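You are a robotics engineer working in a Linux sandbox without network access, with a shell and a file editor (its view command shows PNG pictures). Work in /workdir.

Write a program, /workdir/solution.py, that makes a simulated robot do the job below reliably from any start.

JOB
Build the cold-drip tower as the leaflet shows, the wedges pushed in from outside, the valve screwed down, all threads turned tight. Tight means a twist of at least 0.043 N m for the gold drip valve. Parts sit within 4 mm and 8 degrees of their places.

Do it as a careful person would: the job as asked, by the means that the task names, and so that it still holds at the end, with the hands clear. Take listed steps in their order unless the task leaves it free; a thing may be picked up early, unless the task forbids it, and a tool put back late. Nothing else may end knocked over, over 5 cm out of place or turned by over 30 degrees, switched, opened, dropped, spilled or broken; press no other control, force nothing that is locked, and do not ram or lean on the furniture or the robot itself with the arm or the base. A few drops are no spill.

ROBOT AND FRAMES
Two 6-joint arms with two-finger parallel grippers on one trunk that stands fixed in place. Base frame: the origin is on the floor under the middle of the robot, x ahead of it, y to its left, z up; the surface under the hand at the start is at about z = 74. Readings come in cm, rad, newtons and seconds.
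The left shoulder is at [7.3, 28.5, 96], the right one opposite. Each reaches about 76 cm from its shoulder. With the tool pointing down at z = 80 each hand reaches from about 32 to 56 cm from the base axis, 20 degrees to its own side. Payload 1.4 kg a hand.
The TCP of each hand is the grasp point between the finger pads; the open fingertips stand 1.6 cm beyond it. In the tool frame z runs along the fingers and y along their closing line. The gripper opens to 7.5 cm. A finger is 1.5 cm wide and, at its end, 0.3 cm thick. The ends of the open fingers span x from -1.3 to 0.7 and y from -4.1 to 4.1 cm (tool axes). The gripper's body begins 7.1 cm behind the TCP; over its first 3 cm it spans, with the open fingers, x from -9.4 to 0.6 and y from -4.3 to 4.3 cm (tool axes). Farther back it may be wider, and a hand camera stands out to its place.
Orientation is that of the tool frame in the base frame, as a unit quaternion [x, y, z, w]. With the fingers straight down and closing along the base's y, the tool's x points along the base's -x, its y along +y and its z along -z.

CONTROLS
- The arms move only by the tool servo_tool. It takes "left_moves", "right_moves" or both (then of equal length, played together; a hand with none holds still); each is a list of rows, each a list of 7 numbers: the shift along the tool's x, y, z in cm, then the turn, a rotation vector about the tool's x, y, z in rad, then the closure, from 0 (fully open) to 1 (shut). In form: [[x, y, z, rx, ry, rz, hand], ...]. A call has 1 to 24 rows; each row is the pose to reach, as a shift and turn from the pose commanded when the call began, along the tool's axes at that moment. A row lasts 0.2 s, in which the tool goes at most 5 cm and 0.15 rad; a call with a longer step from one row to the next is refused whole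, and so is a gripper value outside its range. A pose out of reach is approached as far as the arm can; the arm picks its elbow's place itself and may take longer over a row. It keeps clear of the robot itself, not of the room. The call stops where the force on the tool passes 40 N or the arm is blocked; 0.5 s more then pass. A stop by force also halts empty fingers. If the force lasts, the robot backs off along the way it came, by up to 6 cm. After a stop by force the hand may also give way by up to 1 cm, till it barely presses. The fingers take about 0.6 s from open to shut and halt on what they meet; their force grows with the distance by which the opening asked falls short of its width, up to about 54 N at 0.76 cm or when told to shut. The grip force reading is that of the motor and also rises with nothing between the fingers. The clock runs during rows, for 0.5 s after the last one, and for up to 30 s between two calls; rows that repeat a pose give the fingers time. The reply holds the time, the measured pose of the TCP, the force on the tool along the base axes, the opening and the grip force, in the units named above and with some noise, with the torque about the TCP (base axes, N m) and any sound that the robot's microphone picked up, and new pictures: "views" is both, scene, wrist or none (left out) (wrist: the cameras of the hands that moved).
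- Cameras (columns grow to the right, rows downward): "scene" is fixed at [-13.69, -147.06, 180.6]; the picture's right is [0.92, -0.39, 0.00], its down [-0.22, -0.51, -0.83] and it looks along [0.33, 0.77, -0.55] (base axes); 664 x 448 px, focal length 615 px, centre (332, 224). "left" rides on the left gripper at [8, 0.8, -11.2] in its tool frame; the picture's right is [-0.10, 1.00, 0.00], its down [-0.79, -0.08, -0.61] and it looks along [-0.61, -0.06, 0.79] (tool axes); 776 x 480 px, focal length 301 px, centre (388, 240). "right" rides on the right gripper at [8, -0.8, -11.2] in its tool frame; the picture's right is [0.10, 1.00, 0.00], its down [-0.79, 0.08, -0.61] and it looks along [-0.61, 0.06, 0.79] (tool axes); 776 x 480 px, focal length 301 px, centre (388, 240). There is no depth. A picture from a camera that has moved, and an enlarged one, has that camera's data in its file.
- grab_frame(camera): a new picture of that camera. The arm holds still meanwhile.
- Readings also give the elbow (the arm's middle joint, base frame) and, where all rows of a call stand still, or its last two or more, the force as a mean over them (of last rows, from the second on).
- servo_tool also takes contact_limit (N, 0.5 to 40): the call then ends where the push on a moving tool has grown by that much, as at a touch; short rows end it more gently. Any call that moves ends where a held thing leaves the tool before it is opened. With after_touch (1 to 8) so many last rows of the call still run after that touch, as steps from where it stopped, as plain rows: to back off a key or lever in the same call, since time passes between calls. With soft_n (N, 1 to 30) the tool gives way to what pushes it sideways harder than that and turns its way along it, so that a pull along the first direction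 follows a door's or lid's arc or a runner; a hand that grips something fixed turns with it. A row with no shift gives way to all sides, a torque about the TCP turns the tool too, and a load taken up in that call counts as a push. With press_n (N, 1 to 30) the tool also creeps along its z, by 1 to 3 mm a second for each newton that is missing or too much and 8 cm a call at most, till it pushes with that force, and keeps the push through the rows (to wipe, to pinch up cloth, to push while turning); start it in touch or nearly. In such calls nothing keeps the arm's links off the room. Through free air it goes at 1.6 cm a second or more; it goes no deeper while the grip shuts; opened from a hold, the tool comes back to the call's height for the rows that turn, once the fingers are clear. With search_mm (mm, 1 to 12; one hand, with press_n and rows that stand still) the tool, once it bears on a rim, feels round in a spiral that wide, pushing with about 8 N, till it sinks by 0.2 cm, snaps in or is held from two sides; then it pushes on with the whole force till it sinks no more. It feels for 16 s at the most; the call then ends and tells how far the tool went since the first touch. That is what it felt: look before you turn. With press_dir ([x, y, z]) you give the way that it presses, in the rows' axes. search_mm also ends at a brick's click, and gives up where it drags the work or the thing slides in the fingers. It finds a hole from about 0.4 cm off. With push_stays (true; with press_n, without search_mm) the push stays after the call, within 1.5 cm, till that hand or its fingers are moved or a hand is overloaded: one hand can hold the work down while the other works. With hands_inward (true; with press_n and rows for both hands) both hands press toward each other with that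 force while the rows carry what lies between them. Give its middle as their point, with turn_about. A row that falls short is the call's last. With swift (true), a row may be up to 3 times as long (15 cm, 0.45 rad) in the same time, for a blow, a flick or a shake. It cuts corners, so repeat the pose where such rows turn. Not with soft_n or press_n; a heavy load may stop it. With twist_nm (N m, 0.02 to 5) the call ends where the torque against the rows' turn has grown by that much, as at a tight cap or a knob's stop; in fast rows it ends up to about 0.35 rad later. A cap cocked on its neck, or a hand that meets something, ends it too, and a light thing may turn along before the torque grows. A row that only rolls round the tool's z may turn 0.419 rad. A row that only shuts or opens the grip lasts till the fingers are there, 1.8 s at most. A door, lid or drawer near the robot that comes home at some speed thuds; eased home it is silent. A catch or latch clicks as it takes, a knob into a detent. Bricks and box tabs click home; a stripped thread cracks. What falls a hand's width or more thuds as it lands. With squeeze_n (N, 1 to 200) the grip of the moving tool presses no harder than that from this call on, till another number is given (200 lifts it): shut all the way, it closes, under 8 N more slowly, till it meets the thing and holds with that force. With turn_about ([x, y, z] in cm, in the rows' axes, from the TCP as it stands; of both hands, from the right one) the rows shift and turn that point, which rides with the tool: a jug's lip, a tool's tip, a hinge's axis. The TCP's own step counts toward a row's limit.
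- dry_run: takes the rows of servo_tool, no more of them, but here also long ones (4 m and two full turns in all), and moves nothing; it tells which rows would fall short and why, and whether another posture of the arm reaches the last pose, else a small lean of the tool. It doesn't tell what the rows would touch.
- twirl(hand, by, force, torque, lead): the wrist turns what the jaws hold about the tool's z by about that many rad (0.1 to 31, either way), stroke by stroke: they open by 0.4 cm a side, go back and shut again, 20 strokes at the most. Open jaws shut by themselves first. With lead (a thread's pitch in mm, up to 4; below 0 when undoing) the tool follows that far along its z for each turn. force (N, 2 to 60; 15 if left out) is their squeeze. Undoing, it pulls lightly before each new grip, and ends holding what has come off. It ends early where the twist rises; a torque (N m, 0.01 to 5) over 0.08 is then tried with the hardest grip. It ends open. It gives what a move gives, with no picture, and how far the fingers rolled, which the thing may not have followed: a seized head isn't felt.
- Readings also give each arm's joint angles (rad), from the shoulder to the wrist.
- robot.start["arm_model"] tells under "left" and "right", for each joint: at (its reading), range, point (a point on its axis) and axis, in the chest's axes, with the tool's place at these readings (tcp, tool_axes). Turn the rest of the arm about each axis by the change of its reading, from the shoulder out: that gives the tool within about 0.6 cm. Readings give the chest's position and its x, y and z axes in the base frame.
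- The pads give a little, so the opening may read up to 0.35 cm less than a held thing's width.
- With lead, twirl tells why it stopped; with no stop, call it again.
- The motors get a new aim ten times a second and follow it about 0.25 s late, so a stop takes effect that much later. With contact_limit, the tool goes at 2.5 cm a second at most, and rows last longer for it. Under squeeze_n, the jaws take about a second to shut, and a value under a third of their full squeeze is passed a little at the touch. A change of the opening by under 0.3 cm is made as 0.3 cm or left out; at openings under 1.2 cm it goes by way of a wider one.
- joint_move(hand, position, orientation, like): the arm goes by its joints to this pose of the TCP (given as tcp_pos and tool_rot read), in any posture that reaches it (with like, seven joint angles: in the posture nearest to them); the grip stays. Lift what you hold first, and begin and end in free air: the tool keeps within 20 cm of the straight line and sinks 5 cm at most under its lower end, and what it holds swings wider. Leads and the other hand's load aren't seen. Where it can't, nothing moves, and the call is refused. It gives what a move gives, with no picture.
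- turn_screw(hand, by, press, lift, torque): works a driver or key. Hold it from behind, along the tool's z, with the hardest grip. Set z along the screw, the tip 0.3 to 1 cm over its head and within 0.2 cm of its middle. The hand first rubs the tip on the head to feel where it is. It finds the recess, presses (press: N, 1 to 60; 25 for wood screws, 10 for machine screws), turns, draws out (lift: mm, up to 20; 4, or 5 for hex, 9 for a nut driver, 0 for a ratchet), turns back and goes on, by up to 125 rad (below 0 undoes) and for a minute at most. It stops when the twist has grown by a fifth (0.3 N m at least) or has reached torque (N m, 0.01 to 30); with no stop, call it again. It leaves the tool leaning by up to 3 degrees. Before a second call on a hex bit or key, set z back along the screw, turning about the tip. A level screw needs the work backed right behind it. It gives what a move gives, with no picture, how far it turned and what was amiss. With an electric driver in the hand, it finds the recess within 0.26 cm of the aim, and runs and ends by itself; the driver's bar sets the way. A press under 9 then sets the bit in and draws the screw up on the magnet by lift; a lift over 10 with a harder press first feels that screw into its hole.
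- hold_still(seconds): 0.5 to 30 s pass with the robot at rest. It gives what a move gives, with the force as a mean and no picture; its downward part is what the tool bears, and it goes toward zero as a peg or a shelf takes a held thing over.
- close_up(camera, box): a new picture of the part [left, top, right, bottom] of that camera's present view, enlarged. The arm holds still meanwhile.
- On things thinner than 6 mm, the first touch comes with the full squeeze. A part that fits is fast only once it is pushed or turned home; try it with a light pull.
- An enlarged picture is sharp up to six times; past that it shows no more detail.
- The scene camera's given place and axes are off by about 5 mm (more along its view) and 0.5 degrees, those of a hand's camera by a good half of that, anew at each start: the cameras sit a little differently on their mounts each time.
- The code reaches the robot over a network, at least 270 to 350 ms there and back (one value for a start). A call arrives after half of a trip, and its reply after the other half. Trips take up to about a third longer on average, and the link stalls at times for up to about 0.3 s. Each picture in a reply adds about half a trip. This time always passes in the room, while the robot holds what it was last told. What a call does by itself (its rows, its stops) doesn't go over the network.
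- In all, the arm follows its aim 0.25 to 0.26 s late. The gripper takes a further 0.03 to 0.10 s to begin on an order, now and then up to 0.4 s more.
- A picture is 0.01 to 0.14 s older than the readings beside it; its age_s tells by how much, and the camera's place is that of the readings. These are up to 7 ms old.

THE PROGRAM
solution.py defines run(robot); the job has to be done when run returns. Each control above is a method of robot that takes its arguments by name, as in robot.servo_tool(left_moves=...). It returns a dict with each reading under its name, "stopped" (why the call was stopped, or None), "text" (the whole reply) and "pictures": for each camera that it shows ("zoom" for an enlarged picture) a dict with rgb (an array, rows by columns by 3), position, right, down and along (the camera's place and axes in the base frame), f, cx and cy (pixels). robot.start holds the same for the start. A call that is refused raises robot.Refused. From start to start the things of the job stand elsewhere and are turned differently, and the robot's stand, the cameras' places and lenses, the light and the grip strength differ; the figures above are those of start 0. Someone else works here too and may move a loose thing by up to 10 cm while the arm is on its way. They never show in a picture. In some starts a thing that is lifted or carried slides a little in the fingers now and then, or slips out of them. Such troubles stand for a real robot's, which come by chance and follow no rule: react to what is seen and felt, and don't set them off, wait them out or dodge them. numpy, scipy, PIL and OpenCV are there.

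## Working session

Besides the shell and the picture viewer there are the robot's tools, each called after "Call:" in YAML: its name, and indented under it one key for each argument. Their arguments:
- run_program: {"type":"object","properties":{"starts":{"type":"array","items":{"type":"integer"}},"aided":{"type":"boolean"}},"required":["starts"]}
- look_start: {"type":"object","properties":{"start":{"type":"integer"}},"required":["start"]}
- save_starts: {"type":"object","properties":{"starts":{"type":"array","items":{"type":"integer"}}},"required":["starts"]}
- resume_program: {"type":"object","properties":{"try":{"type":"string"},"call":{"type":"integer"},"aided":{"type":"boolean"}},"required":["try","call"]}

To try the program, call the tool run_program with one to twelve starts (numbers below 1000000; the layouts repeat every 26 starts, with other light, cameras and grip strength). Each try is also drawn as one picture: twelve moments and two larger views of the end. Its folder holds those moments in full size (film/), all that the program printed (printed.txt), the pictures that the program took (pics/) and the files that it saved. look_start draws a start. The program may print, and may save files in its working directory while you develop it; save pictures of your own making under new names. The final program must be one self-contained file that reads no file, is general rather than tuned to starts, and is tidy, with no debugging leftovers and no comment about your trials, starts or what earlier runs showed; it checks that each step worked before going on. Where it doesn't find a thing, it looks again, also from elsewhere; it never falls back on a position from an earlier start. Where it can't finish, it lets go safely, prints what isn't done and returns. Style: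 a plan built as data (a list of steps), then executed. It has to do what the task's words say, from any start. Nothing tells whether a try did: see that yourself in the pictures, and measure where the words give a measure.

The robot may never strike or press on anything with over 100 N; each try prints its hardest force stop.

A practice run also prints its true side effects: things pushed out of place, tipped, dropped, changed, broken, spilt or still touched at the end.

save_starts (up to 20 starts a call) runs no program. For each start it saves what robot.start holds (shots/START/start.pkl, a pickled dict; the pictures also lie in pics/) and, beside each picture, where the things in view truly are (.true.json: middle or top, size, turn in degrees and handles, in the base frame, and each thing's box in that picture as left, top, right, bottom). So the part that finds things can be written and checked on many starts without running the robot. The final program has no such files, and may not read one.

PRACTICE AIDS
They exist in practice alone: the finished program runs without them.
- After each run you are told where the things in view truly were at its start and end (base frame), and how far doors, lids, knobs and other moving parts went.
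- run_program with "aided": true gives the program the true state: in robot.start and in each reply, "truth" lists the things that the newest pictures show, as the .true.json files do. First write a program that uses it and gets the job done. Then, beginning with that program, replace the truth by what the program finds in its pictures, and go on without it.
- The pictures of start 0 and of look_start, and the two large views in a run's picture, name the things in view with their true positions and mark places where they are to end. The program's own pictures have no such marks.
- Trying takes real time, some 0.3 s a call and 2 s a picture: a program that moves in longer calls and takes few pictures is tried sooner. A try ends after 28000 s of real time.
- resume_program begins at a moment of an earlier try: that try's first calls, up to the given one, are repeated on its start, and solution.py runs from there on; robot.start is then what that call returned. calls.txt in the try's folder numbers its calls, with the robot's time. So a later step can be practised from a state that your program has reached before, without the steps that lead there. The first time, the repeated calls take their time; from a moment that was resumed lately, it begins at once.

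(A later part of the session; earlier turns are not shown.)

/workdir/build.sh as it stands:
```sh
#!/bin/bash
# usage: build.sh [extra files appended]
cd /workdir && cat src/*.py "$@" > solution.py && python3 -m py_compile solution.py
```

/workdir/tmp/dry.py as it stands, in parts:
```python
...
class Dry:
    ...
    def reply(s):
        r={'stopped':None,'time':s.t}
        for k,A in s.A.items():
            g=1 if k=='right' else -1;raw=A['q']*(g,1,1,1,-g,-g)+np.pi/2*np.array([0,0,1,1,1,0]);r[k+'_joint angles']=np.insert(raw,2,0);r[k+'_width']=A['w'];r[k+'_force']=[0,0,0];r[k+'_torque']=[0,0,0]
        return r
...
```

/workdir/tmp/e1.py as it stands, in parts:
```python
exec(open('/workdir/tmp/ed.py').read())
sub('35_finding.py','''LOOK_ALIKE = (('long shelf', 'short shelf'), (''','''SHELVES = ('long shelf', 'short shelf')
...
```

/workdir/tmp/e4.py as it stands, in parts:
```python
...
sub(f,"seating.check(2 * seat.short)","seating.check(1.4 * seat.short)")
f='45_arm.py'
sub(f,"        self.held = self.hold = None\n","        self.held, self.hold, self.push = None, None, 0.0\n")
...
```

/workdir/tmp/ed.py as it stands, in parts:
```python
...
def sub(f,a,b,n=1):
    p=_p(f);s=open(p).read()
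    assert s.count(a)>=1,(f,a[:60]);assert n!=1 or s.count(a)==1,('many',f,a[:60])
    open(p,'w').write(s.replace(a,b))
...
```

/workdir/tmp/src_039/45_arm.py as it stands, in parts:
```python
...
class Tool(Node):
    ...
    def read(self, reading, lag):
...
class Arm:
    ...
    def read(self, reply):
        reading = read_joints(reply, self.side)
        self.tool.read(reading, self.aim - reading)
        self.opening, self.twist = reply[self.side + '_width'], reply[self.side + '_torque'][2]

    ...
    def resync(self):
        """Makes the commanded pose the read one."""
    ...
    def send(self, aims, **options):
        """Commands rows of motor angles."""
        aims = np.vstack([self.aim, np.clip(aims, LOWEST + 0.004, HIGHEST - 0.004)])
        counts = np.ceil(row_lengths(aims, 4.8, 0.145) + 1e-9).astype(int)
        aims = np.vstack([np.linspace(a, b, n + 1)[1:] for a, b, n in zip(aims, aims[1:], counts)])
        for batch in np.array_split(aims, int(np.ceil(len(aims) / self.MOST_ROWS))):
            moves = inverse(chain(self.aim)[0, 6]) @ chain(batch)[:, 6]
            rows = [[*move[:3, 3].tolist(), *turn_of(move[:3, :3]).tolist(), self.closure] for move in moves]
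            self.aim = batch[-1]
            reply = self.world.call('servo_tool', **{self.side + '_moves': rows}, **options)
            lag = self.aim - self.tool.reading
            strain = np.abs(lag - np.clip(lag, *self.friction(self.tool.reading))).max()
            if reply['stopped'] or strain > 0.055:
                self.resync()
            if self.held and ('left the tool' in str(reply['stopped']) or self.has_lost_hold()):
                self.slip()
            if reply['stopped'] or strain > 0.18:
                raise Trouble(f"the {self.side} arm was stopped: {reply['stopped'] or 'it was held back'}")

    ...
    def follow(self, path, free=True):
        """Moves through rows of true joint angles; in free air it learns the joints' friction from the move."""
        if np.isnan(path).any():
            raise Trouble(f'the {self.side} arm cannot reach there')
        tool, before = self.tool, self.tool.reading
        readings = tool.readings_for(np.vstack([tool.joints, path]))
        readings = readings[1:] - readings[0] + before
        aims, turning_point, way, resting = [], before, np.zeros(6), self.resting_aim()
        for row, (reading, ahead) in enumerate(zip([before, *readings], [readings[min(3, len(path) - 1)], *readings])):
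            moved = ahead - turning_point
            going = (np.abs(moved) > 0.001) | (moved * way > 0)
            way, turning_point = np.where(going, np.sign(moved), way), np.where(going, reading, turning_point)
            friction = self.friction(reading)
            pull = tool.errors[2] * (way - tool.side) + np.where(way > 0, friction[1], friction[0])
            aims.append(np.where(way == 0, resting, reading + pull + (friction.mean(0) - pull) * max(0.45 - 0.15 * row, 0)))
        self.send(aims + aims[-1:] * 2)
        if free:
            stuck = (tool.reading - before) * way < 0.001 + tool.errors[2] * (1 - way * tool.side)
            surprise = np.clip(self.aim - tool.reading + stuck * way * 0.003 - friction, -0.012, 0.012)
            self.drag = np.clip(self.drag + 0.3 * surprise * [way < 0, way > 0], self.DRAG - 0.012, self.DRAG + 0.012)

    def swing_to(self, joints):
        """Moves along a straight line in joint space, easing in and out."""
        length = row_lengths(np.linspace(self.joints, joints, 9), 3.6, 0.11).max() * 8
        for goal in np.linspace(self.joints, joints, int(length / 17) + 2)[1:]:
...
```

```bash
cd /workdir && cat src/65_handling.py
```

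```text
# ---------------------------------------------------------------- picking and placing

def obstacles(world, *without):
    return {thing: thing.pose for thing in world.things if thing not in without}


def clear_of(arm, space, tool, directions, least=0.0):
    """The nearest pose that is well clear of everything, by the roomiest straight way from a tool pose along one of some directions."""
    distances, best = np.arange(0, 16.1, 1.0), (-np.inf, tool)
    for rank, direction in enumerate(directions):
        tools = np.array([shifted(tool, distance * direction) for distance in distances])
        joints = arm.solve(tools)
        margin, room = arm.margin(joints), space.clearance(np.nan_to_num(joints))
        fine = np.cumprod((margin > min(0.02, margin[0] - 0.01)) & (room > min(room[0], 0.6) - 0.2))
        risk = np.cumsum(0.5 * np.exp(-np.maximum(room, 0) / 0.45) * (distances > 0))
        merit = np.minimum(room, 2.5) - risk - 0.02 * distances - 0.3 * np.maximum(least - distances, 0) - 0.25 * min(rank, 2)
        merit -= 99 * (1 - fine) + 2 * (room < 1)
        best = max(best, (merit.max(), tools[merit.argmax()]), key=lambda option: option[0])
    return best[1]


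def back_away(arm, least=0.0):
    """Draws a hand, with what it holds, straight back from what is near it."""
    for directions, distance in (([Z] if arm.held else [-arm.pose[:3, 2]], least), ([Z, -arm.pose[:3, 2], *level_ways(arm.pose)], 0)):
        goal = clear_of(arm, space_for(arm), arm.pose, directions, distance)
        if np.linalg.norm(difference(goal, arm.pose)) > 0.5:
            arm.glide(goal, 5.0, free=False)


def take_bearings(arm, besides=()):
    """Makes sure of where a hand is by the things that its camera sees; gives that view."""
    view = arm.world.picture(arm.camera)
    if not arm.world.landmarks(view, besides=besides):
        arm.tool.unsettle(0.015)
        arm.world.landmarks(view, besides=besides)
    return view


def sight(world, camera, thing):
    """Finds a thing near its believed place; a loose thing that is not there is forgotten."""
    for eye in (camera, world.scene):
        view = world.picture(eye, thing.surroundings())
        seen, loose = world.follow(view, thing, (1.5, 4, 9)), thing not in world.placed.values()
        if seen is not None:
            break
    if not seen or loose and world.misread(view, thing):
        if loose:
            world.forget(thing)
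        raise Trouble(f'the {thing.kind} is not where it was')


def track_base(world):
    """Finds the tower's base near its believed place, or else wherever a camera shows it; tells whether it did."""
    base, cameras = world.placed['base'], [world.left.camera, world.right.camera, world.scene]
    if any(world.follow(world.picture(camera, base.surroundings(8)), base, (1, 5, 25)) for camera in cameras):
        return True
    before = base.pose
    for view in map(world.picture, cameras[::-1]):
        for guess in sightings(view, 'base', view.mask):
            yaw = yaw_of(before) + wrap(yaw_of(guess) - yaw_of(before), np.pi)
            base.put(None, resting('base', *guess[:2, 3], yaw), resting_doubt('base', guess))
            if world.follow(view, base, (1,), lenience=-0.2):
                return True
    base.put(None, before, resting_doubt('base', before))
    return False


def find_tower(world):
    """Makes sure that the tower stands where it is believed to."""
    before = world.placed['base'].pose
    if not track_base(world):
        raise Trouble('the tower is not to be seen')
    if np.linalg.norm(difference(world.placed['base'].pose, before) * (1, 1, 1, 10, 10, 10)) > 1:
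        raise Trouble('the tower has moved')


def roll_call(world, view, part):
    """Makes sure that the things around a part are where they were; one that was moved may now be in the hand's way."""
    views, base = [view], world.placed.get('base')
    for thing in world.things:
        missed_in_vain = np.linalg.norm(thing.middle - world.last_seen.get(thing.kind, 0)) < 1.5
        if thing is part or thing.parent or thing.kind in ('leaflet', 'rest') or missed_in_vain or not thing.certain:
            continue
        if np.linalg.norm((thing.middle - part.middle)[:2]) < 38:
            best = max(world.evidence(view, thing) for view in views)
            if best < 0.48 and not any(view.shows(view.project(thing.corners)[0]).all() for view in views[1:]):
                views.append(world.picture(world.scene, thing.surroundings(), 3.0))
                best = max(best, world.evidence(views[-1], thing))
            if 0 <= best < 0.42 and thing is base:
                find_tower(world)
            elif 0 <= best < 0.42:
                world.forget(thing)
                raise Trouble(f'the {thing.kind} has been moved')


def steer(arm, frame, goal, look, weights, tries, free=True):
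    """Moves an arm until a frame that rides on it is at a goal, and looks after each move; tells whether it got there."""
    for _ in range(tries):
        error = difference(goal(), frame.pose)
        if np.abs(weights @ error).max() > 5 and np.linalg.norm(error * (1, 1, 1, 10, 10, 10)) > 0.7:
            arm.glide(goal() @ inverse(frame.pose) @ arm.pose, 3.0, free)
        else:
            arm.trim(error, frame.pose[:3, 3], weights, free)
        look()
        if np.abs(weights @ difference(goal(), frame.pose)).max() < 1:
            return True
    return False


def tolerances(across, along, lean, yaw, way=Z):
    """Weights that bring an error of a pose below one where it is within these bounds."""
    return block_diag(np.eye(3) / across + np.outer(way, way) * (1 / along - 1 / across), np.diag([1 / lean, 1 / lean, 1 / yaw]))


def reach_for(arm, thing, grasp, opening):
    """Brings the open fingers around a thing."""
    world, tool = arm.world, thing.pose @ grasp.tool
    make_room(arm, arm.solve(tool))
    arm.grip(opening)
    travel(arm, arm.solve(clear_of(arm, space_for(arm), tool, [-tool[:3, 2]], least=8.0)))
    roll_call(world, take_bearings(arm, [thing]), thing)
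    sight(world, arm.camera, thing)
    for distance, across, tries, most in ((STANDOFF, 0.5, 1, 2.0), (2.2, 0.25, 3, 0.55), (0.0, 0.16, 4, 0.5)):
        if distance < np.linalg.norm(difference(thing.pose @ grasp.tool, arm.pose)[:3]) - 1 or not distance:
            steer(arm, arm.tool, lambda: backed(thing.pose @ grasp.tool, distance), lambda: sight(world, arm.camera, thing),
                  tolerances(across, across, 0.03, 0.03), tries)
            if np.linalg.norm(difference(backed(thing.pose @ grasp.tool, distance), arm.pose)[:3]) > most:
                raise Trouble(f'the fingers do not get to the {thing.kind}')


def close_on(arm, thing, grasp, squeeze):
    arm.grip(0.0, squeeze)
    if abs(arm.opening + 0.1 - grasp.width) > 0.5:
        arm.grip(opening_for(grasp))
        thing.loosen(doubt(0.5, 0.05))
        raise Trouble(f'the fingers missed the {thing.kind}')


def pick(thing, move):
    """Takes a thing and lifts it clear."""
    arm, grasp = move.arm, move.grasp
    thing.local = thing.local @ move.turn
    reach_for(arm, thing, grasp, opening_for(grasp))
    close_on(arm, thing, grasp, SQUEEZES.get(thing.kind, 25))
    in_mortise = thing.kind == 'wedge' and thing.parent
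    thing.attach(arm.tool)
    thing.local = shifted(thing.local, -(thing.local @ grasp.tool)[1, 3] * Y)
    thing.loosen(doubt(0.1, 0.02, yaw=0.35 if grasp.rough else 0.02, pivot=arm.pose[:3, 3] - thing.pose[:3, 3]))
    arm.take(thing, grasp)
    if in_mortise:
        arm.glide(shifted(arm.pose, -1.5 * thing.pose[:3, 0]), 3.0, free=False)
    arm.glide(shifted(arm.pose, 3 * Z), 3.0, free=False)
    back_away(arm)
    see_held(arm)


def may_have_slid(arm):
    arm.held.loosen(doubt(0.025, 0.004, pivot=arm.pose[:3, 3] - arm.held.pose[:3, 3]))


def find_slide(arm):
    """Looks whether a tall thing has slid down between the fingers; gives the view and the distance."""
    world, thing, pad = arm.world, arm.held, carry(arm.pose, PAD)
    most = min(thing.corners[:, 2].max() - pad[2] + 1.0, 3.6)
    if thing.kind not in TALL:
        return world.picture(arm.camera, thing.corners), 0.0
    view = world.picture(arm.camera, np.vstack([thing.corners, thing.corners - most / 2 * Z]))
    leeway = doubt(0.15, 0.02, rise=0.3, pivot=pad - thing.pose[:3, 3])
    fit = max((world.fit(view, thing.shape, shifted(thing.pose, -slide * Z), leeway, thing)[0] for slide in np.arange(0, max(most, 1), 0.5)),
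              key=lambda fit: fit.support + 0.4 * view.level_support(thing.shape, fit.pose))
    slide = np.linalg.norm(carry(fit.pose @ inverse(thing.pose), pad) - pad)
    if slide < 0.6 or fit.support < 0.35:
        return view, 0.0
    thing.put(arm.tool, fit.pose, leeway)
    return view, slide


def see_held(arm):
    """Measures how a thing sits in the fingers, and makes sure that they hold it well."""
    may_have_slid(arm)
    view, slide = find_slide(arm)
    if (arm.world.follow(view, arm.held) is False or slide > 1.1) and arm.held.kind != 'upright':
        arm.slip()


def set_back(arm):
    """Sets a thing that is badly held back where it was taken."""
    thing, before = arm.held, arm.taken_at @ inverse(arm.hold.tool)
    goal = shifted(arm.taken_at, max((before - arm.taken_at @ thing.local)[2, 3] - 0.2, 0.3) * Z)
    if np.linalg.norm(difference(goal, arm.pose) * (1, 1, 0, 10, 10, 10)) > 2:
        travel(arm, arm.solve(clear_of(arm, space_for(arm), goal, [Z], least=4.0)))
    arm.glide(goal, 3.0, free=False)
    arm.release(opening_for(arm.hold))
    thing.put(None, before, doubt(0.6, 0.02, rise=0.2, yaw=0.2))


def mend_hold(arm):
    """Sees to a thing that has slipped: it has left the fingers, or they have caught it again."""
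    arm.world.call('hold_still', seconds=1.5)
    arm.gripped = arm.opening
    if arm.opening < 0.25:
        arm.world.forget(arm.held)
        return arm.release(0.0)
    find_slide(arm)
    if arm.held.kind != 'upright':
        set_back(arm)
    arm.slipped = False


def vantages(arm, focus):
    """Postures, and their camera poses, from which a point shows clear of the fingers."""
    joints = np.random.default_rng(1).uniform((-1.9, -0.8, -1.0, -2.6, -1.3, -1.9), (1.9, 1.6, 1.35, -0.2, 1.3, 1.9), (30000, 6))
    joints[0] = arm.joints
    cameras = arm.tool.outer @ chain(joints)[:, 6] @ arm.camera.local
    rays = focus - cameras[:, :3, 3]
    right, down, ahead = (rays[:, None] @ cameras[:, :3, :3])[:, 0].T
    distance = np.linalg.norm(rays, axis=1)
    dip = -rays[:, 2] / distance
    usable = (distance > 17) & (distance < 48) & (dip > 0.14) & (dip < 0.75) & (np.abs(right) < ahead - 6) & (down > 5 - 0.78 * ahead)
    usable &= (down < -0.15 * ahead - 3) | (down < 0.1 * ahead) & (np.abs(right) > 0.35 * ahead + 5)
    return joints[usable], cameras[usable]


def promise(view, shape, where, foci):
    """The information about a shape's pose, about the middle of some points, that close pictures of these would give."""
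    points, tangents, length = view.edges(shape, where, gap=2.0, most=120)
    near = cdist(carry(where, points), foci).min(1) < 6
    if near.sum() < 4:
        return np.zeros((6, 6))
    slope = view.normals(shape, where, points[near], tangents[near])[2]
    slope[:, 3:6] += cross(where[:3, 3] - foci.mean(0), slope[:, :3])
    blur = 0.15 + 0.025 * view.focal / np.linalg.norm(foci.mean(0) - view.camera[:3, 3])
    return size_aside(slope.T @ slope * min(length / len(points), 25 / near.sum()) / blur ** 2)


def watch_from_aside(arm, foci, part, entry, supports, postures):
    """Takes an arm's camera to where it best measures a part, at an entry pose, against its supports.

    The other arm is going to pass the postures.  Tells whether there is such a place."""
    world, busy, focus = arm.world, arm.world.other(arm), foci.mean(0)
    joints, cameras = vantages(arm, focus)
    centres, radii = busy.balls(postures[-1])
    ray = unit(focus - carry(busy.tool.outer @ chain(postures[-1])[0, 6], busy.camera.local[:3, 3]))
    rays = focus - cameras[:, :3, 3]
    merits = (np.linalg.norm(cross(ray, unit(rays) * (1, 1, 0)), axis=1) + 0.5) / np.sqrt(np.linalg.norm(rays, axis=1))
    merits *= np.exp(-0.06 * np.abs(joints - arm.joints).sum(1)) * (space_for(arm).clearance(joints, 4.0) > 3.5)
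    known = np.linalg.inv(9 * part.doubt_from(supports[0], part.pose[:3, 3]) + doubt(0.1, 0.01))
    poses, options = {**obstacles(world), part: entry}, []
    for i in itertools.islice((i for i in np.argsort(-merits) if merits[i] and apart(arm, joints[i], busy, postures) > 7), 50):
        view = View(arm.camera.lens, cameras[i])
        view.balls, promises = np.column_stack([centres[0], np.maximum(radii, 0.3)]), []
        for thing in (part, *supports):
            view.solids = [(other.shape, where) for other, where in poses.items() if other is not thing]
            promises.append(promise(view, thing.shape, poses[thing], foci))
        own, place = promises[0], sum(promises[1:]) + np.linalg.inv(doubt(0.3, 0.006))
        left = np.diag(np.linalg.inv(known + own @ np.linalg.solve(own + place, place)))
        options.append((left @ (1, 1, 0.5, 9, 9, 9 * (not part.shape.round)) / np.sqrt(merits[i]), i))
    for _, i in sorted(options)[:3]:
        try:
            travel(arm, joints[i])
            return True
        except Blocked:
            continue
    return False


class Seating:
    """Steers a part, which an arm holds, into a seat."""

    def __init__(self, arm, thing, seat):
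        self.arm, self.seat, self.world, self.thing = arm, seat, arm.world, thing
        self.supports = [self.world.placed[name] for name in seat.on]
        self.cameras, self.offset, self.mouth = [arm.camera], np.zeros(3), seat.gates[0][0]
        self.near_enough, self.misses = 0.45 if self.mouth > 2 and not seat.short else 0.3, 0

    def goal(self, out, lift=0.0):
        return shifted(seat_pose(self.seat, self.world.poses(), out), self.offset + lift * Z)

    def way(self):
        return self.goal(0)[:3, :3] @ self.seat.way

    def out(self):
        """How far the part still is from home."""
        return (self.thing.pose[:3, 3] - self.goal(0)[:3, 3]) @ self.way()

    def aside(self):
        """How far the part is from the line along which it is to go home."""
        return np.linalg.norm(cross(self.thing.pose[:3, 3] - self.goal(0)[:3, 3], self.way()))

    def hang(self):
        """How far the higher of a shelf's slots is above its middle."""
        return SLOT_AT * abs(self.thing.pose[2, 0]) * (self.seat.on == UPRIGHTS)

    def caught(self):
        """Whether a wedge or the valve is so far in that drawing it back could drag the tower along."""
        return self.seat.short > 0 and self.out() < 1.75 * self.seat.short + 0.3 and self.aside() < 0.6

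    def dropped_in(self):
        """Whether the part has left the fingers where it can only fall into its seat."""
        return self.arm.has_lost_hold() and self.way()[2] > 0.9 and self.out() < self.mouth + 0.8 and self.aside() < 0.6

    def tool_at(self, out, lift=0.0):
        return self.goal(out, lift) @ inverse(self.thing.local)

    def foci(self, out):
        """Where the part, some way out, meets each of its supports."""
        if self.seat.on == UPRIGHTS:
            return np.array([carry(support.pose @ self.seat.local, out * Z) for support in self.supports])
        return self.goal(out)[None, :3, 3]

    def look(self):
        """Measures the part and its supports in close views from each camera; tells whether the part was seen."""
        if self.arm.held:
            may_have_slid(self.arm)
        for support in self.supports:
            support.jostle()
        mouths = self.foci(min(self.out(), self.mouth))
        offset = self.thing.pose[:3, 3] + 1.5 * self.way() - mouths.mean(0)
        reach = np.vstack([np.eye(3), -np.eye(3)]) * (4.5 if self.supports else self.thing.shape.radius + 3)
        supports_seen, part_seen = [], []
        for camera, mouth in itertools.product(self.cameras, mouths):
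            view = self.world.picture(camera, np.vstack([mouth + reach, mouth + offset + reach]))
            supports_seen += [self.world.follow(view, support, (1,) if support.shape.clear else (1, 3)) for support in self.supports]
            steadied = self.arm.held and camera is not self.arm.camera and part_seen[0]
            part_seen.append(self.world.follow(view, self.thing, (1, 3) if steadied else (1, 3, 7)))
        if False in supports_seen and True not in supports_seen:
            find_tower(self.world)
        self.misses = self.misses + 1 if False in part_seen and True not in part_seen else 0
        if self.arm.held and self.misses > 2:
            raise Trouble(f'the {self.thing.kind} is not to be seen in the fingers')
        return True in part_seen

    def call_observer(self, observer, entry, postures):
        """Has a free hand's camera look on while the other arm passes some postures."""
        if watch_from_aside(observer, self.foci(self.mouth), self.thing, entry, self.supports, postures):
            take_bearings(observer, [self.thing])
            self.cameras += [observer.camera] * (observer.camera not in self.cameras)

    def approach(self):
        """Carries the part to near the seat's mouth, where both hands' cameras see it."""
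        arm, world, seat, thing = self.arm, self.world, self.seat, self.thing
        hold = arm.hold._replace(tool=inverse(thing.local))
        costs = giving_costs(arm, seat, world.poses(), obstacles(world, thing), [hold])[0]
        if costs.min() > 2 * TOO_COSTLY:
            raise Awkward(f'the {thing.kind} cannot go into its place as it is held')
        thing.local = thing.local @ inverse(turns_of(thing.kind)[costs.argmin()])
        hover = self.tool_at(self.mouth + 0.5, HOVER)
        start = clear_of(arm, Space(arm, obstacles(world, thing), load=load_of(arm)), hover, [Z, self.way(), -hover[:3, 2], *level_ways(hover)])
        postures = arm.solve(np.array([start, backed(self.tool_at(seat.short), STANDOFF), self.tool_at(seat.short), self.tool_at(self.mouth)]))
        postures = postures[np.isfinite(postures).all(1)]
        make_room(arm, postures)
        travel(arm, arm.solve(start))
        see_held(arm)
        roll_call(world, take_bearings(arm, [thing]), thing)
        self.look()
        if seat.on:
            self.call_observer(world.other(arm), self.goal(self.mouth + 0.3), postures)
            self.look()

    def weights(self, across, along):
        shape = self.thing.shape
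        reach = max(shape.high[0], 2.5)
        lean = np.clip(across / max(reach, shape.high[2] / 2), 0.015, 0.05)
        return tolerances(across, along, lean, 0.2 if shape.round else max(across / reach, 0.01), self.way())

    def go(self, out, across, along, tries, free, lift=0.0):
        return steer(self.arm, self.thing, lambda: self.goal(out, lift), self.look, self.weights(across, along), tries, free)

    def drop_through(self, gate, across, end, free):
        """Passes an upright gate by the shoulder alone, from a start on the slanted line along which that moves the part."""
        arm = self.arm
        slant = jacobian(arm.tool.outer @ arm.tool.frames, self.thing.pose[:3, 3])[:, 1]
        weights = self.weights(across, 0.2)
        weights[:, 2] += weights @ (np.eye(6)[2] - slant / slant[2])
        steer(arm, self.thing, lambda: nudged(self.goal(gate), 0.4 * slant / slant[2]), self.look, weights, 8, free)
        for beyond in (0.0, 0.0, 0.4):
            if not beyond or self.out() + self.hang() < gate - 0.07:
                arm.jog(np.eye(6)[1] * (end - beyond - self.out() - self.hang()) / slant[2], free=False)
                self.look()
            if self.out() + self.hang() < end + 0.25:
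                return True
        return False

    def slide_through(self, gate, across, end, free):
        """Passes a level gate along the shelf that leads to it."""
        if self.out() < gate + 0.1:
            self.go(gate + 0.4, 0.3, 0.25, 2, free)
        self.go(gate + 0.4, 0.2, 0.25, 3, free, lift=0.45)
        self.go(gate + 0.3, across, 0.2, 6, free=False)
        return self.advance(end, across)

    def advance(self, out, across):
        """Goes on along the way, past guides that may touch; tells whether the part came along."""
        first = self.out() - (0.9 if self.out() - out > 2.2 and self.seat.on == UPRIGHTS else 0)
        for stage in np.linspace(first, out, 2 + int(abs(first - out) / 3)):
            for _ in range(3):
                if self.out() > stage + 0.2 and self.hang() < 0.25:
                    self.go(stage, across, 0.1, 1, free=False)
            if self.out() + self.hang() > stage + 0.7:
                return False
        return self.out() < out + self.near_enough - 0.02 and self.aside() < 0.8

    def enter(self):
        """Lines the part up at each gate and moves it through; where it sticks, it draws back and tries a little aside."""
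        gates, way, held_as = self.seat.gates, self.way(), self.thing.local
        through = self.drop_through if way[2] > 0.9 else self.slide_through
        self.go(self.mouth + 0.5, 0.3, 0.4, 3, free=True, lift=HOVER)
        for (gate, across), end in zip(gates, [later + 0.4 for later, _ in gates[1:]] + [self.seat.short + 0.02]):
            for attempt in range(8):
                spread = min(across + 0.06, 0.16) * np.sqrt(max(attempt - 1, 0))
                self.offset = spread * turn(way * attempt * 2.4) @ unit(cross(way, np.ones(3)))
                passed = through(gate, across, max(gate - 0.4, end), gate == self.mouth and not attempt) and self.advance(end, 0.15)
                if passed or self.caught() or not self.supports and self.out() < 0.8:
                    break
                if attempt == 7 or self.thing.kind in SHELVES and np.linalg.norm(difference(self.thing.local, held_as)[3:]) > 0.12:
                    raise Trouble(f'the {self.thing.kind} does not go into its place')

    def withdraw(self):
        """Draws the part straight back out of its seat; tells whether it has come free."""
        def inside():
            return self.out() < self.mouth and self.aside() < 2

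        with contextlib.suppress(Trouble):
            if inside():
                self.arm.glide(shifted(self.arm.pose, (self.mouth + 0.8 - self.out() + self.hang()) * self.way()), 3.0, free=False)
        return not inside()

    def look_from_aside(self):
        """Takes one hand's camera, and if need be the other's, to where it sees the part; tells whether one did."""
        for arm in (self.arm, self.world.other(self.arm)):
            self.call_observer(arm, self.thing.pose, self.world.other(arm).joints[None])
            if self.look():
                return True
        return False

    def check(self, short):
        """Makes sure that the part, once let go, sits in its seat or no more than some way short of it."""
        world, thing, seen = self.world, self.thing, self.look()
        if not seen and self.out() > short + 1:
            thing.put(thing.parent, self.goal(0), doubt(0.2, 0.03))
        if not (seen or self.supports and self.look_from_aside()):
            if thing not in world.placed.values():
                world.forget(thing)
            raise Trouble(f'the {thing.kind} is not to be seen in its place')
        error = difference(self.goal(np.clip(self.out(), 0, short)), thing.pose)
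        astray = abs(error[:3] @ self.way()) > self.near_enough + 0.02 or self.aside() > (0.7 if self.mouth > 2 else 0.35)
        if self.supports and astray or np.linalg.norm(error[3:5]) > (15 if short else 6) * DEG:
            raise Trouble(f'the {thing.kind} does not sit in its place')
        if len(self.supports) == 1 and not short:
            thing.slot = self.seat.local if thing.kind == 'upright' else None
            firmness = np.linalg.inv(doubt(0.08, 0.01, rise=0.02, yaw=1.0 if thing.shape.round else 0.02))
            slope = thing.slope(thing.pose[:3, 3]) - self.supports[0].slope(thing.pose[:3, 3])
            world.belief.update(slope, firmness, firmness @ error)


def let_go(arm, onto=None):
    thing = arm.held
    arm.release(opening_for(arm.hold, letting_go=True))
    thing.attach(onto)
    thing.loosen(doubt(0.12, 0.02))


def place(arm, seat):
    """Puts what an arm holds into a seat and draws the hand back."""
    world, thing, seating = arm.world, arm.held, Seating(arm, arm.held, seat)
    seating.approach()
    try:
        seating.enter()
    except Trouble:
        if seating.dropped_in():
            thing.put(arm.tool, seating.goal(seat.short), doubt(0.3, 0.03))
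        elif not seating.caught() and seating.withdraw():
            raise
    seating.offset = np.zeros(3)
    let_go(arm, world.placed['base'] if seat.on else None)
    back_away(arm)
    seating.check(1.75 * seat.short)
    if seat.on:
        world.placed[seat.name] = thing
```

```bash
cd /workdir && cat > tmp/p.py <<'EOF'
exec(open('/workdir/tmp/ed.py').read())
sub('45_arm.py', """            if reply['stopped'] or strain > 0.055:
                self.resync()
""", """            for arm in self.world.arms if reply['stopped'] else [self] * (strain > 0.055):
                arm.resync()
""")
sub('45_arm.py', """self.DRAG - 0.012, self.DRAG + 0.012)
""", """self.DRAG - 0.012, self.DRAG + 0.012)
            if np.abs((self.drag - self.DRAG).mean(0)).max() > 0.0085:
                self.drag = self.DRAG.copy()
                self.resync()
""")
sub('45_arm.py', """in free air it learns the joints' friction from the move.\"\"\"""", """in free air it learns the joints' friction from the move.

        A lag that is the same both ways is no friction: it means that the commanded pose is not the believed one.\"\"\"""")
EOF
python3 tmp/p.py && sed -i 's/\[self\] \* (strain > 0.055)/[self] * int(strain > 0.055)/' src/45_arm.py && ./build.sh exp/h.py && (time python3 tmp/dry.py 9 8) 2>&1 | tail -20
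```

```text
9: robot 1704s pics 554 cpu 118s []
8: robot 1763s pics 601 cpu 94s []
short shelf: the fingers missed the short shelf

real	1m58.530s
user	3m30.456s
sys	0m0.496s
```

```bash
cd /workdir && cat src/75_jobs.py src/80_fasteners.py
```

```text
# ---------------------------------------------------------------- the steps

def loose_parts(world, kind):
    """The parts of a kind that are not in their places; looks for them if none is known."""
    for attempt in range(3):
        parts = [thing for thing in world.all(kind) if thing not in world.placed.values()]
        if parts:
            return [thing for thing in parts if thing.certain] or [max(parts, key=lambda thing: thing.credit)]
        look_again(world, kind, attempt)
    raise Trouble(f'the {kind} is not to be seen')


def stopovers(world, thing):
    """Free seats for a thing on the part of the table that things were seen on, the handiest first."""
    things = obstacles(world, thing)
    spots = sorted(itertools.product(range(28, 62, 3), range(-54, 55, 3)),
                   key=lambda spot: np.hypot(spot[0] - 36, abs(spot[1]) - 15) + 25 * (spot[0] % 2 or spot[1] % 2))
    yaws = np.arange(0, 360 / KINDS[thing.kind].turns, 30) * DEG if KINDS[thing.kind].turns else [0.0]
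    seats = (on_table(thing.kind, x, y, yaw) for x, y in spots for yaw in yaws)
    return (seat for seat in seats if world.within(carry(seat.local, thing.shape.corners), -1.0)
            and room_at(thing.shape, seat.local, things) > 2.5)


def plan_move(world, thing, seat):
    """The best first move toward a seat, and where it leads: to that seat, or to a stopover for a new grasp."""
    things = obstacles(world, thing)
    taking = [taking_costs(arm, thing, thing.pose, things) for arm in world.arms]
    giving = [giving_costs(arm, seat, world.poses(), things) for arm in world.arms]
    move = best_move(world.arms, thing.kind, taking, giving)
    best, least = (move.cost, move, seat), np.min(taking) + np.min(giving) + STOPOVER_COST
    for stopover in itertools.islice(stopovers(world, thing), 80 * (thing.kind != 'upright')):
        if best[0] < least + 2 or least > 3 * TOO_COSTLY:
            break
        there = [taking_costs(arm, thing, stopover.local, things) for arm in world.arms]
        move = best_move(world.arms, thing.kind, taking, there)
        cost = move.cost + best_move(world.arms, thing.kind, there, giving).cost + STOPOVER_COST
        best = min(best, (cost, move, stopover), key=lambda option: option[0])
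    return best


def put_down(arm):
    """Sets what an arm holds on a free spot of the table."""
    world, thing = arm.world, arm.held
    hold, things = arm.hold._replace(tool=inverse(thing.local)), obstacles(world, thing)
    seats = list(itertools.islice(stopovers(world, thing), 0, 200, 1 if thing.shape.round else 3))
    tips = [carry(seat.local @ hold.tool, both_fingers(FINGER_PAD, arm.opening))[:, 2].min() for seat in seats]
    seats = [seat._replace(local=shifted(seat.local, max(TABLE + 0.2 - tip, 0) * Z)) for seat, tip in zip(seats, tips)]
    costs = [giving_costs(arm, seat, {}, things, [hold]).min() + 0.02 * rank for rank, seat in enumerate(seats)]
    if not seats:
        raise Trouble(f'there is no room for the {thing.kind} on the table')
    place(arm, seats[np.argmin(costs)])


def fetch(world, seat):
    """Picks up a part for a seat; tells the arm, and the seat or the stopover to which it is to bring the part."""
    thing, (cost, move, goal) = min(((thing, plan_move(world, thing, seat)) for thing in loose_parts(world, seat.kind)),
                                    key=lambda option: option[1][0])
    if cost > OUT_OF_REACH and draw_in(world, thing, obstacles(world, thing)):
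        cost, move, goal = plan_move(world, thing, seat)
    if cost > 3 * TOO_COSTLY:
        raise Trouble(f'no hand can bring the {seat.kind} to its place')
    pick(thing, move)
    return move.arm, goal


def bring(world, seat):
    """Brings a part of the seat's kind into the seat."""
    for _ in range(4):
        arm, goal = next(((arm, seat) for arm in world.arms if arm.held), None) or fetch(world, seat)
        try:
            place(arm, goal)
            if goal is seat:
                return
        except Awkward:
            put_down(arm)
    raise Trouble(f'the {seat.kind} cannot be taken in a way that suits its place')


def fit_part(world, name):
    bring(world, SEATS[name])


def put_aside(world, thing, giving):
    """Moves a part to a free spot away from the tower's site, from which it can later go on to its seat."""
    things, tower = obstacles(world, thing), {Standin('base', SHAPES['base']): world.site}
    draw_in(world, thing, things)
    taking, options = [taking_costs(arm, thing, thing.pose, things) for arm in world.arms], []
    seats = (seat for seat in stopovers(world, thing) if room_at(thing.shape, seat.local, tower) >= 6)
    for seat in itertools.islice(seats, 100):
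        there = [taking_costs(arm, thing, seat.local, things) for arm in world.arms]
        move, nearness = best_move(world.arms, thing.kind, taking, there), 20 / np.linalg.norm((seat.local - world.site)[:2, 3])
        options.append((move.cost + move_cost(world.arms, thing.kind, there, giving) + nearness ** 2, move, seat))
    if not options:
        raise Trouble(f'there is no room for the {thing.kind} on the table')
    _, move, seat = min(options, key=lambda option: option[0])
    if move.cost > 3 * TOO_COSTLY:
        raise Trouble(f'no hand can put the {thing.kind} aside')
    pick(thing, move)
    place(move.arm, seat)


def gather(world):
    """Draws in the parts that lie too far out, or too close to the robot, to be taken."""
    for thing in list(world.things):
        draw_in(world, thing, {}, TOO_COSTLY / 2)


def choose_site(world):
    """Settles where the hands can best build the tower; that may be where the base is."""
    base, = loose_parts(world, 'base')
    loose = obstacles(world, base)
    clearing = clearing_costs(world, loose)
    least, world.site = rehearse(world, base.pose, loose, clearing).cost - STOPOVER_COST, base.pose
    for count, site in enumerate(itertools.islice(sites(world, loose), 50)):
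        if count > 15 and least < 33:
            break
        cost = rehearse(world, site, loose, clearing, least).cost
        if cost < least:
            least, world.site = cost, site


def set_base(world):
    """Clears the site and puts the base there."""
    for arm in world.arms:
        if arm.held and arm.held.kind != 'base':
            put_down(arm)
    base, = loose_parts(world, 'base')
    loose = obstacles(world, base)
    rehearsal = rehearse(world, world.site, loose, clearing_costs(world, loose))
    for thing in rehearsal.aside:
        put_aside(world, thing, rehearsal.giving[thing.kind])
    if np.linalg.norm(difference(world.site, base.pose)[:2]) > 0.5 or abs(wrap(yaw_of(world.site) - yaw_of(base.pose), np.pi)) > 0.05:
        bring(world, on_table('base', *world.site[:2, 3], yaw_of(world.site)))
    world.placed['base'], = loose_parts(world, 'base')


# ---------------------------------------------------------------- the wedges and the valve

KNOB_SQUEEZE, KNOB_PUSH = 20, 10
PITCH, TIGHT = 0.1, 0.043


def press_wedge(world, name):
    """Squeezes a wedge home between one finger on its head and the other behind the upright."""
    wedge, seat = world.placed[name], SEATS[name]
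    costs = np.array([clamping_costs(arm, seat_pose(seat, world.poses()), obstacles(world, wedge)) for arm in world.arms])
    side, number = np.unravel_index(costs.argmin(), costs.shape)
    arm, clamp = world.arms[side], CLAMPS[number]
    seating = Seating(arm, wedge, seat)
    out = max(seating.out(), 0)
    opening = min(clamp.width + 2 * out + 1.4, FULL_OPENING)
    reach_for(arm, wedge, clamp._replace(tool=shifted(clamp.tool, out * X)), opening)
    arm.grip(0.0, 40)
    wedge.local = wedge.local @ pose(np.clip(out + clamp.width - arm.opening, 0, out) * X)
    wedge.loosen(doubt(0.2, 0.03))
    arm.grip(opening)
    back_away(arm)
    seating.check(0.0)
    if seating.out() > 0.15:
        raise Trouble('the wedge is not home')


def see_to_wedge(world, name):
    """Looks whether a wedge is still home, and presses it back if it has worked loose."""
    wedge = world.placed[name]
    seating = Seating(min(world.arms, key=lambda arm: np.linalg.norm(arm.nominal_shoulder[:3, 3] - wedge.middle)), wedge, SEATS[name])
    wedge.loosen(doubt(0.1, 0.02))
    if not seating.look_from_aside() or seating.out() > 0.15:
        press_wedge(world, name)


def screw_down(world):
    """Turns the valve, stroke by stroke, until it sinks no more and the twist has grown.

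    The hand pushes down as it turns, so that the glass holds in its shelf until the twist is well over what is due."""
    valve, lid = world.placed['valve'], world.placed['lid']
    _, arm, grasp, span = best_stroke(world.arms, valve.pose, obstacles(world, valve, lid))

    def look():
        view = world.picture(arm.camera, np.vstack([lid.surroundings(1.0), carry(valve.pose, 10 * Z)]))
        if not all([world.follow(view, lid, lenience=0.15), world.follow(view, valve)]):
            raise Trouble('the valve is not to be seen')
        return (inverse(lid.pose @ SEATS['valve'].local) @ valve.pose)[2, 3]

    def stroke():
        knob = carry(valve.pose, KNOB * Z)
        close_on(arm, valve, grasp, KNOB_SQUEEZE)
        try:
            arm.bear_down(KNOB_PUSH)
            angle = -arm.circle(knob, -span, free=False)
            twists.append(arm.twist)
        finally:
            arm.bear_down(0.0)
        arm.grip(KNOB_OPENING)
        arm.circle(knob, angle, rise=0.5)
        world.placed['base'].loosen(doubt(0.1, 1e-3, rise=1e-3, yaw=0.01))
        valve.loosen(doubt(0.05, 0.01))
        look()
        steer(arm, arm.tool, lambda: valve.pose @ grasp.tool, look, tolerances(0.25, 0.15, 0.03, 0.05), 3)
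        return angle

    reach_for(arm, valve, grasp, KNOB_OPENING)
    heights, twists, idle = [look()], [], 0
    while idle < 6 and len(twists) * span < 14 * np.pi:
        due = PITCH * stroke() / (2 * np.pi)
        heights.append(look())
        idle = idle + 1 if heights[-2] - heights[-1] < 0.6 * due else 0
        grown = min(twists[-2:]) - np.median(twists[:-idle - 1] or twists)
        if idle and heights[-1] < 0.0 and (grown > 1.3 * TIGHT or idle > 2):
            return back_away(arm)
    raise Trouble('the valve does not run down its thread')
```

```bash
cd /workdir && rm -rf tmp/src_040 && cp -r src tmp/src_040 && df -h /workdir | tail -1 && du -sh runs | tail -1
```

```text
/dev/vda        252G   17G   65G  20% /
15G	runs
```

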